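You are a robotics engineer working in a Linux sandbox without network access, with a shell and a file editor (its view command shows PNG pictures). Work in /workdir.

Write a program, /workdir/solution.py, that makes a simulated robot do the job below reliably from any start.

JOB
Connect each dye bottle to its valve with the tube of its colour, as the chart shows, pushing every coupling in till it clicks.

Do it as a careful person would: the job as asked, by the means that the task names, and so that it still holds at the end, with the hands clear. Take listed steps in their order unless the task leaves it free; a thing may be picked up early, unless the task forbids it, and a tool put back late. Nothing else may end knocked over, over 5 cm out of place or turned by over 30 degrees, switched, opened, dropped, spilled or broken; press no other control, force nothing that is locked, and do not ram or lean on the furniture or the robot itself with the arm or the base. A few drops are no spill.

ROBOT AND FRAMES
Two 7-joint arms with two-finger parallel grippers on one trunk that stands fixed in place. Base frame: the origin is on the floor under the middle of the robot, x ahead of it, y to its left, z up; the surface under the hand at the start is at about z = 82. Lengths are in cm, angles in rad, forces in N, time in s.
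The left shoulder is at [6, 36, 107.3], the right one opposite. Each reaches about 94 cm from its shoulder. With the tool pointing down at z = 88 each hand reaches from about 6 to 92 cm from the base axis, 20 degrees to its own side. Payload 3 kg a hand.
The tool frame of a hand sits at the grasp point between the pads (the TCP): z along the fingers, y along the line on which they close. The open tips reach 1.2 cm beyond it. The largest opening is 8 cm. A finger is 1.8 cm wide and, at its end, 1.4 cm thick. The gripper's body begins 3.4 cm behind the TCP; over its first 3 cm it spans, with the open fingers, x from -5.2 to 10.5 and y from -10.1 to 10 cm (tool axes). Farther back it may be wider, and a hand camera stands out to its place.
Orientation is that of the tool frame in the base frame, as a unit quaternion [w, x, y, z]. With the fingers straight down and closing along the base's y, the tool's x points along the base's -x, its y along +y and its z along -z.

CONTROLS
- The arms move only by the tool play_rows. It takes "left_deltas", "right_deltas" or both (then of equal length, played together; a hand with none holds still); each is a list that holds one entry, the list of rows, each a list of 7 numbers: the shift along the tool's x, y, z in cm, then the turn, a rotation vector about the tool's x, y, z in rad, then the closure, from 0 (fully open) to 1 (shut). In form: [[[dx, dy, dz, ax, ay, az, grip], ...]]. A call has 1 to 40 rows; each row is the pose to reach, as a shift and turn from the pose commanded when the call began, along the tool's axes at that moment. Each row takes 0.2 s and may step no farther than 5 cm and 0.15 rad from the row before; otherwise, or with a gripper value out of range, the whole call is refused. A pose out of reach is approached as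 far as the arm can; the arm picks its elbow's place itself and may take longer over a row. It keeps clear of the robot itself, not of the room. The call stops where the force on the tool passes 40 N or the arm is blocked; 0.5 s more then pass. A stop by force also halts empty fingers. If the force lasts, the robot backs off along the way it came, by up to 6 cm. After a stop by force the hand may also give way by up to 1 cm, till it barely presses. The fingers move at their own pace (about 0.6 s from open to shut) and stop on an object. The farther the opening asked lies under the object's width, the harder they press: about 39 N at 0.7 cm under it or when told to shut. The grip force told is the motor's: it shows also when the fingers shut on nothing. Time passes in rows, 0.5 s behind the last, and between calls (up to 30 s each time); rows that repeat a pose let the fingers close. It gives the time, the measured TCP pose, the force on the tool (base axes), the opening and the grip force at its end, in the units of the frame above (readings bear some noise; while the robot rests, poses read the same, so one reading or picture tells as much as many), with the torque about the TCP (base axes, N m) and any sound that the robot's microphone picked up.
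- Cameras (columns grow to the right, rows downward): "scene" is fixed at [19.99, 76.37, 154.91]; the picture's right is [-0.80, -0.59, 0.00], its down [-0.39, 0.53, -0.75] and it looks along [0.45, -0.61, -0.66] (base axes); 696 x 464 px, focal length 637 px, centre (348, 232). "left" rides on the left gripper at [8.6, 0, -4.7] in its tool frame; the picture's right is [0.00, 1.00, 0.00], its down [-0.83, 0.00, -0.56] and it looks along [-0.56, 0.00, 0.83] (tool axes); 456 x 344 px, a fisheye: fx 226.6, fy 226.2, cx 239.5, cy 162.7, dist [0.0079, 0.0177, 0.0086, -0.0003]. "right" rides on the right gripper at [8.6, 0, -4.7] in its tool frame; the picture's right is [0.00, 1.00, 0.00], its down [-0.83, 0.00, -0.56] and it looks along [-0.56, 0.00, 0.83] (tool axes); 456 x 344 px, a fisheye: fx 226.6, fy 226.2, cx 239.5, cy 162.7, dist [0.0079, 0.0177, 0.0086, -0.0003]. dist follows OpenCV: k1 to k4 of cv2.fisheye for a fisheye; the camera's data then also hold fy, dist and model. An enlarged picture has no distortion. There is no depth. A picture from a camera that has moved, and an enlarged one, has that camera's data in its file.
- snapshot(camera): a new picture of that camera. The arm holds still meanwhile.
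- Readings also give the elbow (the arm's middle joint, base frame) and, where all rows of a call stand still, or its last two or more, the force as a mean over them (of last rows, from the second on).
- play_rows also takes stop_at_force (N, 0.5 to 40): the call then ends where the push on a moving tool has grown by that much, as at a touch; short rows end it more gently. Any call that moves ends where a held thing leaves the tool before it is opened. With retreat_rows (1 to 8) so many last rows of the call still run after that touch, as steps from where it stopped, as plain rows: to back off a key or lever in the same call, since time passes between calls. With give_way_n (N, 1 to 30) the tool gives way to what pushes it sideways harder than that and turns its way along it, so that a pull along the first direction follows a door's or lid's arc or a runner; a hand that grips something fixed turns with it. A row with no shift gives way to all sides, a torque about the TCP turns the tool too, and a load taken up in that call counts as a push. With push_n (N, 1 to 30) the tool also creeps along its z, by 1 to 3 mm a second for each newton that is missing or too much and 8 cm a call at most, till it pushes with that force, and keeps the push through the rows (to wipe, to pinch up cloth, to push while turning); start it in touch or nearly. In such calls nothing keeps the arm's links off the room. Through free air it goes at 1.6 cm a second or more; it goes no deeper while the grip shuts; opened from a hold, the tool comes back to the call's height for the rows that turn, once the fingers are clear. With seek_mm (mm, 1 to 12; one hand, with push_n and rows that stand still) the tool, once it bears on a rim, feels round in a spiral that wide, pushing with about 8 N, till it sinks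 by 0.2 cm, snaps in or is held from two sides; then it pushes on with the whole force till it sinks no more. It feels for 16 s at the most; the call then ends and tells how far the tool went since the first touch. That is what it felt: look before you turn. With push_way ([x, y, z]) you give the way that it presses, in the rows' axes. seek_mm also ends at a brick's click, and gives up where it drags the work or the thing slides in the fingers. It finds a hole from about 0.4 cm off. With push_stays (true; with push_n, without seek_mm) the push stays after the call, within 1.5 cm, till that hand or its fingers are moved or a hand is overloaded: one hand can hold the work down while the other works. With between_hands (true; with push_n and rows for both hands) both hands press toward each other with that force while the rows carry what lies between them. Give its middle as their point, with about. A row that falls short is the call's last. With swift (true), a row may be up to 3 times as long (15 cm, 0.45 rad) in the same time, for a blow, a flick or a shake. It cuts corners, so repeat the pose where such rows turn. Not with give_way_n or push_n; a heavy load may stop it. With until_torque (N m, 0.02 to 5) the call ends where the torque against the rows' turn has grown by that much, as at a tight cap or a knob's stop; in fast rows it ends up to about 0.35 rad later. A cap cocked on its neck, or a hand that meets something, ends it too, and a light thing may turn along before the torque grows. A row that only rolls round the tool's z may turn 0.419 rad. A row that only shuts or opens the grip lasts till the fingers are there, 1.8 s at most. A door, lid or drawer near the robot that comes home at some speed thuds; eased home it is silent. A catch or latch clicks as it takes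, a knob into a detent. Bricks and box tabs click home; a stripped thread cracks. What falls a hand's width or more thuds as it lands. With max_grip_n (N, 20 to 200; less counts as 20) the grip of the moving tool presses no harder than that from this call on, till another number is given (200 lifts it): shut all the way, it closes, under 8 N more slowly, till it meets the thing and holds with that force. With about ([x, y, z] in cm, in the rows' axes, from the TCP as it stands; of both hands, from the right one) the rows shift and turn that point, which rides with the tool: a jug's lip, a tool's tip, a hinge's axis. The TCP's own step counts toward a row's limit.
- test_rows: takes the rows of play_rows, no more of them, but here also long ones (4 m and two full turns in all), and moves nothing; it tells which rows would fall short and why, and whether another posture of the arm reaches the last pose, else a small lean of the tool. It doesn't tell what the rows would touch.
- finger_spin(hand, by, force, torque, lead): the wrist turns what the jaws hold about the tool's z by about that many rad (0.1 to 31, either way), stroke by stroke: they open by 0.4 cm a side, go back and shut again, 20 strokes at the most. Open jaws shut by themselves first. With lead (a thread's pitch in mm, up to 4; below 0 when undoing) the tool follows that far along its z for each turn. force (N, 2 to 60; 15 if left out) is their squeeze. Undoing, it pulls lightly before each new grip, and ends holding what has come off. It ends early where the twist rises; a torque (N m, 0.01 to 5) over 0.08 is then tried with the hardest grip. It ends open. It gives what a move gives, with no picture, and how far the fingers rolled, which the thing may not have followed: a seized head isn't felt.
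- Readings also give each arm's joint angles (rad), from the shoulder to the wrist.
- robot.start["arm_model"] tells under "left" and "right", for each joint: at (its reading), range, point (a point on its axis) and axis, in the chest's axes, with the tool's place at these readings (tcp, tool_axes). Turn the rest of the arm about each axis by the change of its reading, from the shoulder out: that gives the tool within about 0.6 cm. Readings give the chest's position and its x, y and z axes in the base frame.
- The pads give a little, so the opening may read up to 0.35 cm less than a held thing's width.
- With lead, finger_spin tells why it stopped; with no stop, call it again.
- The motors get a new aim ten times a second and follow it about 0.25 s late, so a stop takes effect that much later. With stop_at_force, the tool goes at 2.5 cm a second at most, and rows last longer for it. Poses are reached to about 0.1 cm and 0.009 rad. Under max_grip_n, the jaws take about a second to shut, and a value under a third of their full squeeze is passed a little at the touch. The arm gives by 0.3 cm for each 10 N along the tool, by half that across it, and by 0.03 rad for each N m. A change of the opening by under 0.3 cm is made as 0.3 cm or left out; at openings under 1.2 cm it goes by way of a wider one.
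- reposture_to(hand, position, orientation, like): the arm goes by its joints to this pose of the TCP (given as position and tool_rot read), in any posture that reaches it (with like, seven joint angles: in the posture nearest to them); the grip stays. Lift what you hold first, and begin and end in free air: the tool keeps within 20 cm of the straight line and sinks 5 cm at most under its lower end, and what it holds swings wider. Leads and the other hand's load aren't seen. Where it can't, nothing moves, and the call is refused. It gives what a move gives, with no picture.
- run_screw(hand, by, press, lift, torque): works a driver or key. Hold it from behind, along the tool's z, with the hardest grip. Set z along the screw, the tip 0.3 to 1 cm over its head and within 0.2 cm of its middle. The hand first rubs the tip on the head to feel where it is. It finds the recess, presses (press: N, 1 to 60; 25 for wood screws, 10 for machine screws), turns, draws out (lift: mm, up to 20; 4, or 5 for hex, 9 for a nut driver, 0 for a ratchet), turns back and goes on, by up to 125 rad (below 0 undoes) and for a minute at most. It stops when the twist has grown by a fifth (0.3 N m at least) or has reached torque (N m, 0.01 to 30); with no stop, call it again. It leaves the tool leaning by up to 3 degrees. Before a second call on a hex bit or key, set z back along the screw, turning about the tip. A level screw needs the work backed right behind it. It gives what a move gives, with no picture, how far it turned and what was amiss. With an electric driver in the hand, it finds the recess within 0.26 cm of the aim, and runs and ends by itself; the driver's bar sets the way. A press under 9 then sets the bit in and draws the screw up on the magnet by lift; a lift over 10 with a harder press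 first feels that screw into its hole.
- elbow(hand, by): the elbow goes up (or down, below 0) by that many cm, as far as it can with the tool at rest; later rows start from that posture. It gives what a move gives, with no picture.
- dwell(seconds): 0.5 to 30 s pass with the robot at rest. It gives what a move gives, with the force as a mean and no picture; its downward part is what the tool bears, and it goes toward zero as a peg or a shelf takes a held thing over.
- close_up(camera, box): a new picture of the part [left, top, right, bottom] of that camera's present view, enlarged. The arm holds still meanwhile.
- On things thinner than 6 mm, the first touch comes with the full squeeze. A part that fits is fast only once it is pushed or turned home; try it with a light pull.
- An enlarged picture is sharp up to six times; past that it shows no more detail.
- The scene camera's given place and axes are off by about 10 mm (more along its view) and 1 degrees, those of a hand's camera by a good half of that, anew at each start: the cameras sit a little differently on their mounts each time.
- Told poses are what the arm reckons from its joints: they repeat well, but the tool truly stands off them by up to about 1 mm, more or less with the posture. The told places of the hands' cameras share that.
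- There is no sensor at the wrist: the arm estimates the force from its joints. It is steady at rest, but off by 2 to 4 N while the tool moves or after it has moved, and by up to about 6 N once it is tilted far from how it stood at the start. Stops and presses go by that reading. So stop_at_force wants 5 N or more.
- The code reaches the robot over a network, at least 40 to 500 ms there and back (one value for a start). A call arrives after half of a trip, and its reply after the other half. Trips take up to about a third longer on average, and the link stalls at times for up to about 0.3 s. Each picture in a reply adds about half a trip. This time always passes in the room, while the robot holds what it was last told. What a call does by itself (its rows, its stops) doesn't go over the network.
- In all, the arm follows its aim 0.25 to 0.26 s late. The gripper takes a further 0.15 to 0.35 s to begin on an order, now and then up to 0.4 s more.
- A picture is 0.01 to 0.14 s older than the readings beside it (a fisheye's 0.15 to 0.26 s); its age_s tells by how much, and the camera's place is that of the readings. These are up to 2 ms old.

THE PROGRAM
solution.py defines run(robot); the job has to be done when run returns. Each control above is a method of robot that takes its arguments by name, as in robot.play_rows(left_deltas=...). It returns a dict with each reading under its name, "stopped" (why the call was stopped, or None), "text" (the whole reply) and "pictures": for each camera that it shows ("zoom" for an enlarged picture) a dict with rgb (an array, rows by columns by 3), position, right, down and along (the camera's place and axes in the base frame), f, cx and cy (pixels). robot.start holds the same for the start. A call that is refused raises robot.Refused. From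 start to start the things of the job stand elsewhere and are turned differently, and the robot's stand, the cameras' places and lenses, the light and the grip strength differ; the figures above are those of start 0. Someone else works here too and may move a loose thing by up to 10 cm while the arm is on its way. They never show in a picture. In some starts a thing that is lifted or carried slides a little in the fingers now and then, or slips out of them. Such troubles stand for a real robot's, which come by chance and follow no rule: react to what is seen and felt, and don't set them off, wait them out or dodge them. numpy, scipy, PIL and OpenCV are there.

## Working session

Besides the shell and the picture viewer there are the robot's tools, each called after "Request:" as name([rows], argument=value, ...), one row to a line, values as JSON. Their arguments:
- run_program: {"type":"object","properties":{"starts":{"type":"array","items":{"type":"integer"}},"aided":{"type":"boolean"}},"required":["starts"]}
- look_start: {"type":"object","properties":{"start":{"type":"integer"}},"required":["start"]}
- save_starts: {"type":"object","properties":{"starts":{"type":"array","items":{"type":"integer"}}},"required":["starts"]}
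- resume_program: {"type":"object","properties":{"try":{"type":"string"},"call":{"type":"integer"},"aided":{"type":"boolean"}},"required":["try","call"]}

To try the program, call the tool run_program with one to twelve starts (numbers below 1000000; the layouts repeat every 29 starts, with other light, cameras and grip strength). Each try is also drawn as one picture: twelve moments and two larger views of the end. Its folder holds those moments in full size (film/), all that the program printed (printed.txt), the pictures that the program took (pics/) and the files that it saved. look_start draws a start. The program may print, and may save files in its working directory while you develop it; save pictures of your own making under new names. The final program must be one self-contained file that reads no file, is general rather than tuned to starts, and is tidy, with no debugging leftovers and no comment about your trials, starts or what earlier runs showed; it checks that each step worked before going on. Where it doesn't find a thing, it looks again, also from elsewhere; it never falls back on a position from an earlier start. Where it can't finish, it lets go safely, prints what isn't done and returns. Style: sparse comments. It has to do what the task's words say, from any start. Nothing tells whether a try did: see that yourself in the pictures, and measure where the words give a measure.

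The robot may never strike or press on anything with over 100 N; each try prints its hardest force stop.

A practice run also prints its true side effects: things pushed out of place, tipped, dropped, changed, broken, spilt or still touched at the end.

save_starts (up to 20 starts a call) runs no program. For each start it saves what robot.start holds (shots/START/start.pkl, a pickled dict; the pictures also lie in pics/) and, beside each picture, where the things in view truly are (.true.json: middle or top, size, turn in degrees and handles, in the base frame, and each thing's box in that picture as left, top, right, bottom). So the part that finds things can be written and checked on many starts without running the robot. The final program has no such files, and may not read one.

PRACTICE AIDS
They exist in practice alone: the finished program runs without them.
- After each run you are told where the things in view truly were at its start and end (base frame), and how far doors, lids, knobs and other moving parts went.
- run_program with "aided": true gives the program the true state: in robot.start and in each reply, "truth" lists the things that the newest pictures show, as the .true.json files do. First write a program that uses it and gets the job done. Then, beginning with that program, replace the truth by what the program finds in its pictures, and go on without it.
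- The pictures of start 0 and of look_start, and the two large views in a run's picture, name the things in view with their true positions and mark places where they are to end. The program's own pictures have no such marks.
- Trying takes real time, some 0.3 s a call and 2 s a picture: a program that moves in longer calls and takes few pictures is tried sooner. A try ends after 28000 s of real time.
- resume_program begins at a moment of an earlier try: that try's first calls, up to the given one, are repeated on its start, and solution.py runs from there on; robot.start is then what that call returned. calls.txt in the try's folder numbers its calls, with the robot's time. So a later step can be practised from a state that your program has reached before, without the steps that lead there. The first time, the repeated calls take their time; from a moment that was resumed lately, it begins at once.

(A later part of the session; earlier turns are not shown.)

```bash
cd /workdir && sed -n 1,420p src/c_job.py
```

```text
SAFE, CARRY, HOIST = 20.0, 12.0, 44.5
VALVE_LEAN, BOTTLE_LEAN = 0.25, 0.38
OPENING = 2.7
FRONT_EDGE = 19.0
SLACK = 25.0
LANDING = -1.05
TRIES = 9

# Where to take hold: on a coupling's body, or on its tube with the coupling `ahead` cm farther on.
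Target = collections.namedtuple("Target", "colour middle axis ahead")
Grip = collections.namedtuple("Grip", "cost position angles opening")
Hold = collections.namedtuple("Hold", "cost hand target ground")
# What a hand holds, where it took it, and the hand's lean at which it lies level.
Held = collections.namedtuple("Held", "colour position angles level")


class Job:
    def __init__(self, robot):
        self.link = Link(robot)
        self.left, self.right = self.hands = Hand(self.link, "left"), Hand(self.link, "right")
        self.unit = self.board = self.edge = None
        self.wanted, self.plugged, self.started = [], set(), set()
        self.hints, self.misses, self.tries = {}, [], collections.Counter()
        self.lost, self.checked, self.pops = False, False, 0

    def other(self, hand):
        return self.right if hand is self.left else self.left

    def worker(self, socket):
        """The hand that can push at that socket and leave the other one room on the unit."""
        return self.left if socket % 6 < 3 else self.right

    def solids(self):
        unit = self.unit.solids(self.plugged | self.started) if self.unit else []
        return unit + ([self.board] if self.board else [])

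    def unit_for(self, hand):
        """The unit at the height at which that hand's camera sees it."""
        return Unit([*self.unit.origin[:2], hand.bench + VALVE_HEIGHT], self.unit.yaw)

    def spot(self, x, y, height):
        """A point given along the unit's x and y, at a height over the bench."""
        return self.unit.world([x, y, height - VALVE_HEIGHT])

    def anchor(self, colour):
        """Where the tube of that colour is plugged in, or None."""
        return next((self.unit.sockets[s] - 3.5 * X for s in self.plugged if self.wanted[s] == colour), None)

    def room(self, position, angles, opening=OPENING):
        points = position + hand_points(opening) @ attitude(angles).T
        return min((solid.gap(points).min() for solid in self.solids()), default=np.inf)

    # Getting about

    def travel(self, hand, position, angles, height=SAFE, **options):
        """Goes there by way of a height at which the hand passes over all that is in between."""
        hand.rise(min(height, CARRY))
        start, start_angles, angles = hand.position, hand.angles, np.array(angles, float)
        for level in np.arange(BENCH + height, BENCH + SAFE + 4, 2):
            a, b = start + max(0, level - start[2]) * Z, position + max(0, level - position[2]) * Z
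            if all(self.room(a + s * (b - a), start_angles + s * (angles - start_angles), hand.opening) > 1
                   for s in np.linspace(0, 1, 15)):
                break
        step = options.get("step", 4.0)
        if a[2] > start[2] + 1.2:
            hand.go(a, step=step, within=4)
        if b[2] > position[2] + 0.5:
            hand.go(b, angles, step=step, within=4)
        hand.go(position, angles, **options)

    def rest(self, hand):
        middle = self.unit.origin[1] if self.unit else 0
        home = np.array([44, middle + 50 * hand.side, BENCH + 29])
        if np.linalg.norm(hand.position - home) > 3:
            self.travel(hand, home, (0, 0.2, 0), height=17, within=3)
            note("rest", hand.name, self.link.readings[hand.name + "_joint angles"], self.link.readings[hand.name + "_elbow"])
            if self.link.readings[hand.name + "_elbow"][2] < hand.shoulder[2] + 24:
                self.link.call("elbow", hand=hand.name, by=25)
                note("elbow", hand.name, self.link.readings[hand.name + "_joint angles"], self.link.readings[hand.name + "_elbow"])

    def in_reach(self, hand, x, y, height, yaw, lean):
        """That pose, or the nearest that the hand reaches, giving up yaw, lean and y in turn."""
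        for shift, tilt, turn in itertools.product(range(0, 30, 2), (0, 0.2, 0.4), (0, 0.2, 0.4, 0.6)):
            pose = self.spot(x, y + shift * hand.side, height), (self.unit.yaw + yaw * (1 - turn), lean + tilt, 0)
            if hand.reaches(*pose):
                return pose
        raise Trouble(f"the {hand.name} hand doesn't reach over the bench")

    # Learning the scene

    def find_unit(self, hand, views=()):
        stands = iter([(42, 0, 32), (48, -12 * hand.side, 36), (48, 12 * hand.side, 36), (36, 0, 40)])
        views = list(views)
        while True:
            if not views:
                stand = next(stands, None)
                if stand is None:
                    raise Trouble("the dosing unit is nowhere to be seen")
                self.travel(hand, np.array(stand) + BENCH * Z, (0, 0.2, 0), settle=2, opening=8)
                views.append(hand.look())
            unit, score = rough_unit(views.pop())
            note("rough", unit and unit.origin, score)
            if score > (0.6 if self.plugged else 0.72):
                self.unit = unit
                return

    def calibrate(self, hand):
        """Finds the camera's true mount and the unit's place from several views of the sockets."""
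        views = []
        for x, y, height, yaw, lean in ((-8, 0, 20, 0, 0.75), (-2, 0, 20, 0, 0), (-7, 6, 14, -0.6, LEAN),
                                        (-6, 0, 9, 0, LEAN), (-7, -6, 14, 0.6, LEAN), (-7, 0, 15, 0, LEAN)):
            self.travel(hand, self.spot(x, y, height), (self.unit.yaw + yaw, lean, 0), height=0, settle=2)
            views.append(hand.look())
        unit, mount, seen = fit_unit(views, self.unit, range(12), (1.5, 0.9, 0.5, 0.4))
        colours = sorted_colours(views, unit.dyes, 50)
        if len(seen) < 50 or len(set(seen)) < 12 or not colours:
            raise Trouble("the sockets are not where the unit seemed to be")
        self.unit, hand.mount, hand.bench = unit, mount, unit.bench
        self.edge = unit.origin[0] - FRONT_EDGE
        hand.white = np.median([view.white for view in views], axis=0)
        return colours

    def study_chart(self):
        for side, x, y, height in ((1, -4, 33, 24), (1, -10, 28, 28), (1, -2, 42, 22), (1, -14, 38, 30),
                                   (-1, -6, 33, 26), (-1, -14, 28, 30)):
            hand = self.left if side > 0 else self.right
            self.travel(hand, self.spot(x, side * y, height), (self.unit.yaw, 0.45, 0), settle=2, opening=8)
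            colours, board = read_chart(hand.look(), hand.bench)
            if colours:
                self.board = board
                return colours
        raise Trouble("the chart can't be read")

    def spot_tubes(self, hand):
        """Notes which tubes lie at that hand's side of the unit."""
        ground = self.survey(hand, self.spot(3, 28 * hand.side, 0))
        for colour in HUES:
            ends = [middle for middle, _, doubt in ground.couplings(colour) if doubt < 0.5]
            if ends:
                self.hints[colour] = np.mean(ends, axis=0)
        note("hints", {c: self.unit.local(p)[:2].round().tolist() for c, p in self.hints.items()})

    def learn_scene(self):
        first = [self.right.first[0]] if self.unit is None else []
        self.rest(self.left)
        self.find_unit(self.right, first)
        self.calibrate(self.right)
        self.spot_tubes(self.right)
        self.rest(self.right)
        bottles = self.calibrate(self.left)
        valves = self.study_chart()
        self.spot_tubes(self.left)
        self.wanted = valves + bottles
        note("scene", self.unit.origin, self.left.bench, self.right.bench)

    def track_unit(self, hand, socket):
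        """Fits the unit to its free sockets from in front of that one, and gives those that are seen."""
        _, y, z = self.unit.places[socket]
        free = [s for s in range(12) if s not in self.plugged]
        enough = np.clip(len(set(free) - self.started) - 1, 1, 3)
        for aside, height in ((-4.5, 12.6 + 0.8 * z), (4.5, 17.5), (-7, 20), (7, 20)):
            self.travel(hand, *self.in_reach(hand, -6, y + aside, height, 0, LEAN), height=CARRY, step=2.5, settle=2)
            view = hand.look()
            for wide in (False, True):
                guess = rough_unit(view)[0] if wide else self.unit
                guess = Unit([*guess.origin[:2], hand.bench + VALVE_HEIGHT], guess.yaw)
                unit, _, seen = fit_unit([view], guess, free, (1.8, 0.8, 0.4) if wide else (1.3, 0.4), hand.mount)
                dyes = tinted(view, unit.dyes, self.wanted[6:]).sum()
                note("track", unit.origin - self.unit.origin, np.degrees(unit.yaw), seen, len(free), dyes, wide)
                if dyes >= 2 + wide and len(seen) >= enough:
                    self.unit, self.lost = unit, False
                    return seen
        self.lost = True
        raise Trouble("the unit is not where it was")

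    def refind_unit(self):
        self.rest(self.left)
        self.find_unit(self.right)
        self.track_unit(self.right, 9)

    def survey(self, hand, point, height=SAFE):
        """A picture of the bench round a point, from above."""
        self.rest(self.other(hand))
        x, y, _ = self.unit.local(point)
        stand, angles = self.spot(np.clip(x - 3, -9, 8), y, height), (self.unit.yaw, 0.0, 0)
        for _ in range(40):
            if hand.reaches(stand, angles):
                break
            stand = stand + normed((hand.shoulder + 45 * X - stand) * [1, 1, 0])
        self.travel(hand, stand, angles, height=17, settle=2, within=3, opening=None if hand.held else 8)
        note("survey", hand.name, self.unit.local(hand.position))
        return Ground(hand.look(), self.unit_for(hand), self.solids(), self.edge)

    # Choosing a hold

    def plan_grip(self, hand, target, ground):
        """The cheapest way for that hand to take a target, or None."""
        colour, middle, axis, ahead = target
        clutter, grips = ground.clutter(colour, middle, axis), []
        radius = TUBE if ahead else RADIUS
        lean = np.clip((VALVE_LEAN if self.anchor(colour) is None else BOTTLE_LEAN) + np.arcsin(axis[2]), 0.1, 0.42)
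        skews = np.radians([0, 30, -30] if ahead else [0, 12, -12, 24, -24, 36, -36, 48, -48, 60, -60])
        for skew, play in itertools.product(skews, (1.5, 0.8)):
            yaw = wrapped(np.arctan2(axis[1], axis[0]) + skew + 0.8 * hand.side) - 0.8 * hand.side
            span = min(2 * radius + 1.8 * abs(np.sin(skew)), 3.0) / max(np.cos(skew), 0.85)
            angles, opening = np.array([yaw, lean, 0]), span + play + 0.6 * bool(ahead)
            position = grip_position(middle, radius, angles)
            if not (hand.reaches(position, angles) and hand.reaches(position + 7 * Z, angles)):
                continue
            room = self.room(position, angles, opening)
            if room > 0.35:
                swept = patch_points(middle - SETBACK * heading(yaw), heading(yaw), heading(yaw + np.pi / 2),
                                     1.2, opening / 2 + 1.5, ground.STEP)
                cost = (2 * skew ** 2 + 0.5 * max(0, 1.2 - room) + 0.05 * (play < 1)
                        + 1.5 * ground.at(clutter, swept).sum() * ground.STEP ** 2)
                grips.append(Grip(cost, position, angles, opening))
        return min(grips, key=lambda grip: grip.cost, default=None)

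    def can_start(self, hand, socket):
        lean = VALVE_LEAN if socket < 6 else BOTTLE_LEAN
        return hand.reaches(self.unit.sockets[socket] + [-2, 0, 1], (self.unit.yaw, lean, 0))

    def best_hold(self, targets, ground, hands, socket):
        """The cheapest hold on one of the (cost, target) for any of the hands, or None."""
        holds = []
        for (cost, target), hand in itertools.product(targets, hands):
            if grip := self.plan_grip(hand, target, ground):
                cost += grip.cost + 0.1 * max(0, -hand.side * target.middle[1] - 14)
                cost += 2.5 * sum(miss.colour == target.colour and np.linalg.norm(miss.middle - target.middle) < 1.5
                                  for miss in self.misses)
                if not target.ahead and hand is not self.worker(socket):
                    cost += 0.9 if self.can_start(hand, socket) else 2.0
                holds.append(Hold(cost, hand, target, ground))
        return cheapest(holds)

    def hold_on_end(self, socket, ground, hands):
        """The best hold on a free coupling in view, or else on the tube just behind it."""
        colour, ends = self.wanted[socket], []
        for middle, axis, doubt in ground.couplings(colour):
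            curls = self.anchor(colour) is None and ground.lies_left(colour, middle, axis)
            ends.append((doubt + 1.5 * curls, Target(colour, middle, axis, 0)))
            note("seen", colour, middle, axis, self.unit.local(middle), doubt, bool(curls), [g and round(float(g.cost), 2) for h in self.hands for g in [self.plan_grip(h, ends[-1][1], ground)]])
        hold = self.best_hold(ends, ground, hands, socket)
        if hold and hold.cost < 3:
            return hold
        behind = []
        for (doubt, end), (point, way) in itertools.product(ends, ground.stretches(colour)):
            ahead = np.linalg.norm(end.middle - point)
            if 3.5 < ahead < 13 and (end.middle - point) @ end.axis > 0.6 * ahead:
                way = way * np.sign(way @ (end.middle - point))
                behind.append((3.2 + 2 * doubt + 0.06 * ahead, Target(colour, point, way, ahead)))
        return cheapest([hold, self.best_hold(behind, ground, hands, socket)])

    def hold_on_tube(self, socket, ground, hand):
        """The best hold on a tube whose end is out of sight: far from where it is plugged in."""
        colour = self.wanted[socket]
        anchor, targets = self.anchor(colour), []
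        for point, way in ground.stretches(colour):
            far = 0 if anchor is None else np.linalg.norm(point - anchor)
            if anchor is None or far > 10:
                targets += [(7 - 0.1 * far, Target(colour, point, sign * way, 8)) for sign in (1, -1)]
        return self.best_hold(targets, ground, [hand], socket)

    def choose_hold(self, socket):
        """Looks for the socket's tube, first where it is thought to be."""
        colour, worker = self.wanted[socket], self.worker(socket)
        places = [self.spot(*place, 0) for place in ((0, 25), (4, -28), (-8, 6), (-8, -12), (0, 42), (10, -44))]
        places.sort(key=lambda place: np.linalg.norm(place - self.hints.get(colour, worker.shoulder)))
        holds, grounds = [], []
        for place in ([self.hints[colour]] if colour in self.hints else []) + places:
            hand = worker if worker.side * place[1] > -22 else self.other(worker)
            ground = self.survey(hand, place)
            hold = self.hold_on_end(socket, ground, self.hands)
            if hold and hold.hand is not hand:
                hand, ground = hold.hand, self.survey(hold.hand, hold.target.middle)
                hold = self.hold_on_end(socket, ground, [hand])
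            if hold and hold.cost < 5:
                return hold
            holds.append(hold)
            grounds.append((ground, hand))
        hold = cheapest(holds + [self.hold_on_tube(socket, ground, hand) for ground, hand in grounds])
        if not hold:
            raise Trouble(f"no end of the {colour} tube is to be had")
        return hold

    def clear_spot(self, hand, socket):
        """The emptiest place near a socket where that hand and its worker get at a coupling."""
        colour, towards = self.wanted[socket], self.unit.sockets[socket]
        ground = self.survey(hand, self.spot(-8, self.unit.places[socket, 1], 0))
        clutter = np.maximum(ground.clutter(colour), ~ground.seen)
        crowding = cv2.GaussianBlur(clutter, (0, 0), sigmaX=2.8 / ground.STEP, sigmaY=2.2 / ground.STEP)
        angles, anchor, spots = (self.unit.yaw, LEAN, 0), self.anchor(colour), []
        for x, y in itertools.product(np.arange(-12, 7, 2), np.arange(-34, 35, 1.5)):
            point = self.spot(x, y, 1.7)
            taut = 0 if anchor is None else max(0, np.linalg.norm(point - anchor) - SLACK)
            if all(taker.reaches(point + 2 * normed(point - taker.shoulder) + 4 * Z, angles)
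                   for taker in (hand, self.worker(socket))):
                cost = (10 * ground.at(crowding, point[None])[0] + 0.3 * max(0, 3 - self.room(point, angles))
                        + 0.015 * np.linalg.norm(point - towards) + 0.05 * max(0, -7 - x) + 0.5 * taut)
                spots.append((cost, point))
        if not spots:
            raise Trouble(f"there is no place to lay the {colour} tube")
        note("spot", self.unit.local(min(spots, key=lambda spot: spot[0])[1]), min(spots, key=lambda spot: spot[0])[0])
        return min(spots, key=lambda spot: spot[0])[1]

    # Handling a tube

    def close_on(self, hand, target, angles):
        hand.grip(0, lift=0.05)
        note("width", hand.opening)
        if not (0.12 < hand.opening < 0.65 if target.ahead else 1.05 < hand.opening < 1.5):
            raise Trouble(f"the {target.colour} tube is not in the fingers as it should be")
        hand.held = Held(target.colour, hand.position, hand.angles, angles[1] - np.arcsin(target.axis[2]))

    def take(self, hold):
        _, hand, target, ground = hold
        colour, grip = target.colour, self.plan_grip(hand, target, ground)
        self.misses.append(target)
        self.hints[colour] = target.middle
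        self.travel(hand, grip.position + 7 * Z, grip.angles, height=CARRY + 2, settle=2, opening=5)
        if not target.ahead:
            views = [ground.view, hand.look_at(target.middle, 4.0)]
            frame = about_z(np.arctan2(target.axis[1], target.axis[0]))
            middle, axis, shown = fit_coupling(views, [view.tint(colour) for view in views], frame,
                                               target.middle, [0.4, 0.3, 0.3, 0.12, 0.1])
            note("near", colour, middle, axis, shown)
            target = Target(colour, middle, axis, 0)
            grip = self.plan_grip(hand, target, ground)
            if shown < 0.5 or grip is None:
                raise Trouble(f"the {colour} coupling is not as it seemed")
        cost, position, angles, opening = grip
        hand.go(position + 2.2 * Z, angles, step=2, settle=1, opening=opening)
        stopped = hand.move(position + 0.7 * Z, angles, step=0.5, stop_at_force=8)
        stopped = stopped or hand.move(position - (0.8 if target.ahead else 0.4) * Z, angles, step=0.15, stop_at_force=7)
        note("touch", hand.name, target.ahead, cost, angles, opening, bool(stopped), hand.position - position)
        if hand.position[2] > position[2] + 0.62:
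            raise Trouble(f"the fingers don't get down to the {colour} tube")
        self.close_on(hand, target, angles)
        self.misses.pop()

    def hoist(self, hand, socket):
        """Lifts a loose tube clear of the others and lays its far end out to the right of the socket."""
        level, bend = hand.held.level, np.array([-FRONT_EDGE, self.unit.places[socket, 1]])
        far, near = (bend + length * heading(LANDING)[:2] for length in (22, 14))
        hand.rise(7)
        hand.go(hand.position + 15 * Z, step=2.5, within=10)
        hand.go(*self.in_reach(hand, -9, self.unit.local(hand.position)[1], HOIST, 0, 0.7), step=2.5, within=10)
        hand.go(*self.in_reach(hand, *far, HOIST, LANDING, 0.7), step=2, settle=7, within=10)
        note("top", self.unit.local(hand.position), hand.angles, ends(self))
        hand.go(*self.in_reach(hand, *far, HOIST - 8, LANDING, 0.7), step=1.5, within=10)
        hand.go(*self.in_reach(hand, *near, CARRY + 0.7, LANDING, level), step=1.8, within=10)
        self.hints[hand.held.colour] = self.spot(*(bend + 17 * heading(LANDING)[:2]), 0)
        note("landed", self.unit.local(hand.position), hand.angles, ends(self))

    def let_go(self, hand):
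        hand.held = None
        if hand.closure > 0.9:
            hand.grip(OPENING)
        hand.rise(max(CARRY, hand.position[2] - hand.bench + 4))

    def lay(self, hand, point, angles):
        """Puts what the hand holds down on the bench or tray under that point."""
        above = np.array([*point[:2], hand.bench + tip_depth(LEAN) + 3.2])
        self.hints[hand.held.colour] = above - 4 * Z
        self.travel(hand, above, angles, height=CARRY, step=2.5)
        hand.move(above - 3.1 * Z, step=0.35, stop_at_force=7)
        self.let_go(hand)
        note("laid", self.unit.local(point), ends(self))

    def gauge(self, hand, socket):
        """The tip and the axis of the held coupling in the tool's frame, seen against the white block."""
        colour, level, y = hand.held.colour, (0, hand.held.level, 0), self.unit.places[socket, 1]
        between = y + (PITCH / 2 if socket % 6 == 5 else -PITCH / 2)
        hand.go(self.unit.world([-6.8, between, 9]), (self.unit.yaw, 0, 0), step=2, settle=2, within=3)
        frame = hand.axes @ attitude(level).T
        middle = hand.position - frame @ grip_position(0.05 * Z, RADIUS, level)
        view = hand.look_at(middle, 2.2)
        middle, axis, shown = fit_coupling([view], [view.silhouette(colour)], frame, middle,
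                                           [0.5, 0.06, 0.25, 0.04, 0.15], ferrule=True,
                                           starts=[(0, 0, 0, 0, 0), (0, 0, -0.3, 0, 0.15), (0, 0, 0.5, 0, -0.2)])
        note("gauge", colour, middle, axis, shown, (middle - hand.position) @ frame, axis @ frame, hand.opening)
        if shown < 0.55 or not 1.0 < hand.opening < 1.55:
            raise Trouble(f"the {colour} coupling sits badly in the fingers")
        return (middle + TO_TIP * axis - hand.position) @ hand.axes, axis @ hand.axes

    def start(self, hand, socket):
        """Sets the held coupling into its socket as far as it goes without force."""
        self.track_unit(hand, socket)
        tip, axis = self.gauge(hand, socket)
        unit = self.unit_for(hand)
        way, left = unit.axes[:, 0], unit.axes[:, 1]
        nominal = attitude((unit.yaw, hand.held.level, -0.1 * hand.side * (hand is self.worker(socket))))
        angles = angles_of(Rotation.align_vectors([way], [nominal @ axis])[0].as_matrix() @ nominal, unit.yaw)
        angles[1] = np.clip(angles[1], *((0.1, 0.47) if socket < 6 else (0.27, 0.7)))
        mouth = unit.sockets[socket] - attitude(angles) @ tip
        if socket + 6 in self.plugged:
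            # The tube of the bottle above hangs in the way: come down beside it and brush it aside.
            beside = mouth - 2.2 * way + (4 if self.tries[socket] % 2 else -4) * left
            hand.go(beside + 8 * Z, angles, step=2)
            hand.go(beside + 2.2 * Z, angles, step=1.5)
            hand.go(mouth - 2.2 * way + 2.2 * Z, angles, step=1)
        hand.go(mouth - 1.8 * way, angles, step=1.5)
        hand.go(mouth - 0.5 * way, angles, step=0.5, settle=2)
        note("aim", angles, hand.held.colour, hand.position, "socket", unit.sockets[socket])
        stopped = hand.move(mouth + 1.2 * way, angles, step=0.08, stop_at_force=6)
        note("in", bool(stopped), (hand.position - mouth) @ unit.axes, self.link.readings[hand.name + "_contact_force"], hand.held.colour, hand.position)
        if (hand.position - mouth) @ way < 0.35:
            hand.press(way, 8, 3, seek_mm=4)
            note("sought", (hand.position - mouth) @ unit.axes, hand.held.colour, hand.position)
        if (hand.position - mouth) @ way < 0.3:
            hand.go(mouth - 2.2 * way, angles, step=0.5)
            return False
        self.started.add(socket)
        return True

    def coupling_in(self, hand, socket):
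        """The coupling that sits in a socket as a target, and how deep it is in; or None and None."""
        colour, unit = self.wanted[socket], self.unit_for(hand)
```

```bash
cd /workdir && sed -n 420,600p src/c_job.py; cat src/dbg.py
```

```text
        colour, unit = self.wanted[socket], self.unit_for(hand)
        guess = unit.sockets[socket] + (1 - TO_TIP) * unit.axes[:, 0]
        view = hand.look_at(guess, 3.5)
        middle, axis, shown = fit_coupling([view], [view.tint(colour)], unit.axes, guess, [0.5, 0.2, 0.06, 0.04, 0.06])
        note("inside", socket, colour, middle, axis, shown, (middle - unit.sockets[socket]) @ unit.axes + TO_TIP * X)
        if shown < 0.5:
            return None, None
        return Target(colour, middle, axis, 0), (middle - unit.sockets[socket]) @ unit.axes[:, 0] + TO_TIP

    def regrip(self, hand, socket):
        """Takes hold of a coupling that sits loosely in its socket."""
        self.rest(self.other(hand))
        empty = socket in self.track_unit(hand, socket)
        angles = np.array([self.unit.yaw, VALVE_LEAN if socket < 6 else BOTTLE_LEAN, -0.1 * hand.side])
        hand.go(self.unit.sockets[socket] + [-2.5, 0, 8], angles, step=2.5, settle=2, opening=5)
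        target, _ = self.coupling_in(hand, socket)
        if empty or not target:
            self.started.discard(socket)
            self.hints[self.wanted[socket]] = self.spot(-5, self.unit.places[socket, 1], 0)
            raise Trouble(f"the {self.wanted[socket]} coupling is no longer in its socket")
        position, up = grip_position(target.middle, RADIUS, angles), Rotation.from_rotvec(angles[2] * X).apply(Z)
        hand.go(position + 2.4 * up, angles, step=2, settle=1, opening=OPENING)
        if hand.move(position, angles, step=0.4, stop_at_force=7):
            raise Trouble(f"the fingers don't get down to the {target.colour} coupling")
        self.close_on(hand, target._replace(axis=X), angles)
        hand.held = hand.held._replace(position=None)

    def steady_unit(self, holder, socket):
        """Presses the unit onto the bench, as near to the socket as the working hand leaves room for."""
        y = holder.side * min(holder.side * self.unit.places[socket, 1] + 14.6, 12.3)
        touch = self.unit_for(holder).world([2.0, y, 4.72])
        angles = (self.unit.yaw - holder.side * np.pi / 2, 0.65 if abs(y) > 12 else 0.5, 0.55 * holder.side)
        self.travel(holder, touch + [-2, 4 * holder.side, 9], angles, height=17, opening=0)
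        holder.go(touch + 0.8 * Z, angles, step=2)
        holder.press(-Z, 20, 9, push_stays=True)
        note("hold", holder.position - touch, self.link.readings[holder.name + "_contact_force"])
        if self.link.readings[holder.name + "_contact_force"][2] < 10:
            raise Trouble("the unit is not held down")

    def click(self, hand, socket):
        """Pushes a started coupling home while the other hand holds the unit; tells whether it clicked."""
        holder, way, heard = self.other(hand), self.unit.axes[:, 0], len(self.link.sounds)
        self.steady_unit(holder, socket)
        begin = hand.position
        for force, depth in ((20, 1.3), (29, 1.7)):
            stopped = hand.move(begin + depth * way, step=0.06, stop_at_force=force)
            note("push", force, bool(stopped), self.link.sounds[heard:], (hand.position - begin) @ self.unit.axes, self.link.readings[hand.name + "_contact_force"], hand.held.colour, hand.position)
            if self.link.sounds[heard:][-1:] == ["snap"]:
                self.started.discard(socket)
                self.plugged.add(socket)
                self.let_go(hand)
                break
        else:
            hand.go(begin - 2.8 * way, step=0.3)
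            self.started.discard(socket)
        holder.go(holder.position + [-0.3, 0.3 * holder.side, 1.5], step=0.5, within=4)
        holder.go(holder.position + [-2, 4 * holder.side, 8], step=2.5, within=4)
        self.rest(holder)
        return socket in self.plugged

    # The job as a whole

    def advance(self, socket):
        """One step towards that socket: plugs its coupling in, or lays it where that can be done."""
        worker = self.worker(socket)
        self.checked = False
        if socket not in self.started and not worker.held:
            hold = self.choose_hold(socket)
            hand, ahead = hold.hand, hold.target.ahead
            note("ADVANCE", self.wanted[socket], socket, hand.name, ahead, hold.cost)
            if ahead or not self.can_start(hand, socket):
                spot = self.clear_spot(hand, socket)
                self.take(hold)
                self.lay(hand, spot - min(ahead, spot[0] - self.edge - 3) * X, (self.unit.yaw, LEAN, 0))
                return
            self.take(hold)
            if self.anchor(hold.target.colour) is None:
                self.hoist(hand, socket)
            if hand is not worker:
                if not (self.start(hand, socket) or self.start(hand, socket)):
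                    raise Trouble(f"the {hold.target.colour} coupling doesn't find its socket")
                self.let_go(hand)
        if not worker.held:
            self.regrip(worker, socket)
        for _ in range(3):
            if (socket in self.started or self.start(worker, socket)) and self.click(worker, socket):
                note("PLUGGED", socket, ends(self))
                return
            self.tries[socket] += 1
        raise Trouble(f"the {self.wanted[socket]} coupling doesn't click home")

    def check(self):
        """Looks at every plugged coupling; one that is gone or stands out counts as not plugged."""
        self.pops, depths = self.link.sounds.count("pop"), {}
        self.rest(self.left)
        hand = self.right
        for y, columns in ((6.3, (0, 1, 2)), (-6.3, (3, 4, 5))):
            self.travel(hand, *self.in_reach(hand, 2, y, 20, 0, 0), settle=2, opening=8)
            view, unit = hand.look(), self.unit_for(hand)
            for socket in sorted(s for s in self.plugged if s % 6 in columns):
                depths[socket] = self.coupling_in(hand, socket)[1]
                if depths[socket] is None and find_bore(view, unit.sockets[socket], unit.axes, 0.6) is not None:
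                    note("GONE", socket)
                    self.plugged.discard(socket)
        note("depths", {s: d and round(float(d), 2) for s, d in depths.items()})
        self.checked = True

    def recover(self, socket=None):
        """Puts down what a hand still holds and brings both hands clear."""
        for hand in sorted(self.hands, key=lambda hand: hand.held is not None):
            with contextlib.suppress(Trouble):
                if hand.held and hand.opening > 0.12 and socket not in self.started:
                    if self.lost and hand.held.position is not None:
                        self.lay(hand, hand.held.position, hand.held.angles)
                    else:
                        self.lay(hand, self.clear_spot(hand, socket), (self.unit.yaw, LEAN, 0))
            with contextlib.suppress(Trouble):
                self.let_go(hand)
            with contextlib.suppress(Trouble):
                self.rest(hand)

    def attempt(self, step, socket=None):
        try:
            if self.lost:
                self.refind_unit()
            step() if socket is None else step(socket)
        except Trouble as trouble:
            print(f"Trying again: {trouble}")
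            note("TROUBLE", str(trouble), ends(self))
            self.recover(socket)

    def todo(self):
        """The sockets still to do: tube by tube from the left, the valve before the bottle."""
        order = [s for valve in range(6) for s in (valve, self.wanted.index(self.wanted[valve], 6))]
        return [s for s in order if s not in self.plugged]

    def work(self):
        while not self.wanted and self.tries["scene"] < 4:
            self.tries["scene"] += 1
            self.attempt(self.learn_scene)
        while self.wanted:
            socket = next((s for s in self.todo()[:len(self.todo()) - 12 + LIMIT] if self.tries[s] < TRIES), None)
            doubtful = self.link.sounds.count("pop") > self.pops or (socket is None and not self.checked)
            if doubtful and self.tries["check"] < TRIES:
                self.tries["check"] += 1
                self.attempt(self.check)
            elif socket is not None:
                self.tries[socket] += 1
                self.attempt(self.advance, socket)
            else:
                break
        self.recover()


def cheapest(holds):
    return min(filter(None, holds), key=lambda hold: hold.cost, default=None)


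def run(robot):
    job = Job(robot)
    job.work()
    if not job.wanted:
        print("Not done: the unit or its chart could not be made out; no tube is connected.")
    for socket in job.todo() if job.wanted else []:
        place = f"valve {socket + 1}" if socket < 6 else "its bottle"
        print(f"Not done: the {job.wanted[socket]} tube is not connected to {place}.")


import pickle
np.set_printoptions(suppress=True, precision=2, linewidth=200)
LOG = open("log.txt", "w", buffering=1)
LINK = []
def note(tag, *things):
    out = [np.round(t, 2).tolist() if isinstance(t, (np.ndarray, float, np.floating)) else t for t in things]
    link = LINK[0]
    colours = [t for t in things if isinstance(t, str) and t in HUES]
    points = [t for t in things if isinstance(t, np.ndarray) and t.shape == (3,) and t[2] > 70]
    truth = [t for t in link.readings.get("truth", []) if colours and t["name"] == colours[0] + " coupling"]
    if truth and points:
        truth = [min(truth, key=lambda t: np.linalg.norm(t["centre"] - points[0]))]
    extra = [(t["centre"], t.get("yaw", -90) + 90, 90 - t.get("tilt", 90)) for t in truth]
    print(f"#{link.count} p{link.pics} t{link.readings['time']:.0f} {tag}", *out, *(["TRUE", *extra] if extra else []), file=LOG)
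_call = Link.call
Link.count = Link.pics = 0
def call(self, control, **arguments):
    LINK[:] = [self]
    reply = _call(self, control, **arguments)
    self.count += 1
    if reply.get("pictures"):
        self.pics += 1
        pickle.dump({**self.readings}, open(f"p{self.pics:03d}.pkl", "wb"))
    extra = [l for l in reply["text"].split("\n") if l and not l.startswith(("left", "right", "chest", "time", "truth", "taken", "stops so far"))]
    extra = [e.split("; the commanded")[0] for e in extra if "changed by as much as was asked" not in e]
    if control == "play_rows" and extra:
        note("   reply", [k for k in arguments if k.endswith("deltas")][0][0], *extra)
    return reply
Link.call = call
def ends(job):
    out = []
    for t in job.link.readings.get("truth", []):
        if t["name"].endswith("coupling") and job.unit is not None:
            p = job.unit.local(t["centre"])
            if min(np.linalg.norm(job.unit.places - [0.9, 0, 0] - p, axis=1)) > 0.6:
                out.append(f"{t['name'][:3]}({p[0]:.0f},{p[1]:.0f},{p[2] + 2.6:.1f},{(t.get('yaw', -90) + 180) % 180 - 90:.0f})")
    return " ".join(sorted(out))
LIMIT, MAXT = 12, 99
_note = note
TROUBLES = []
def note(tag, *things):
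    _note(tag, *things)
    if tag == "TROUBLE":
        TROUBLES.append(things)
        if len(TROUBLES) > MAXT:
            raise RuntimeError("too many troubles")
_run = run
def run(robot):
    try:
        _run(robot)
    except RuntimeError as e:
        print("ABORT", e)
    robot.snapshot(camera="scene")
    print("time", LINK[0].readings["time"], "troubles", len(TROUBLES), LINK[0].sounds.count("snap"), "snaps", LINK[0].sounds.count("pop"), "pops")
```

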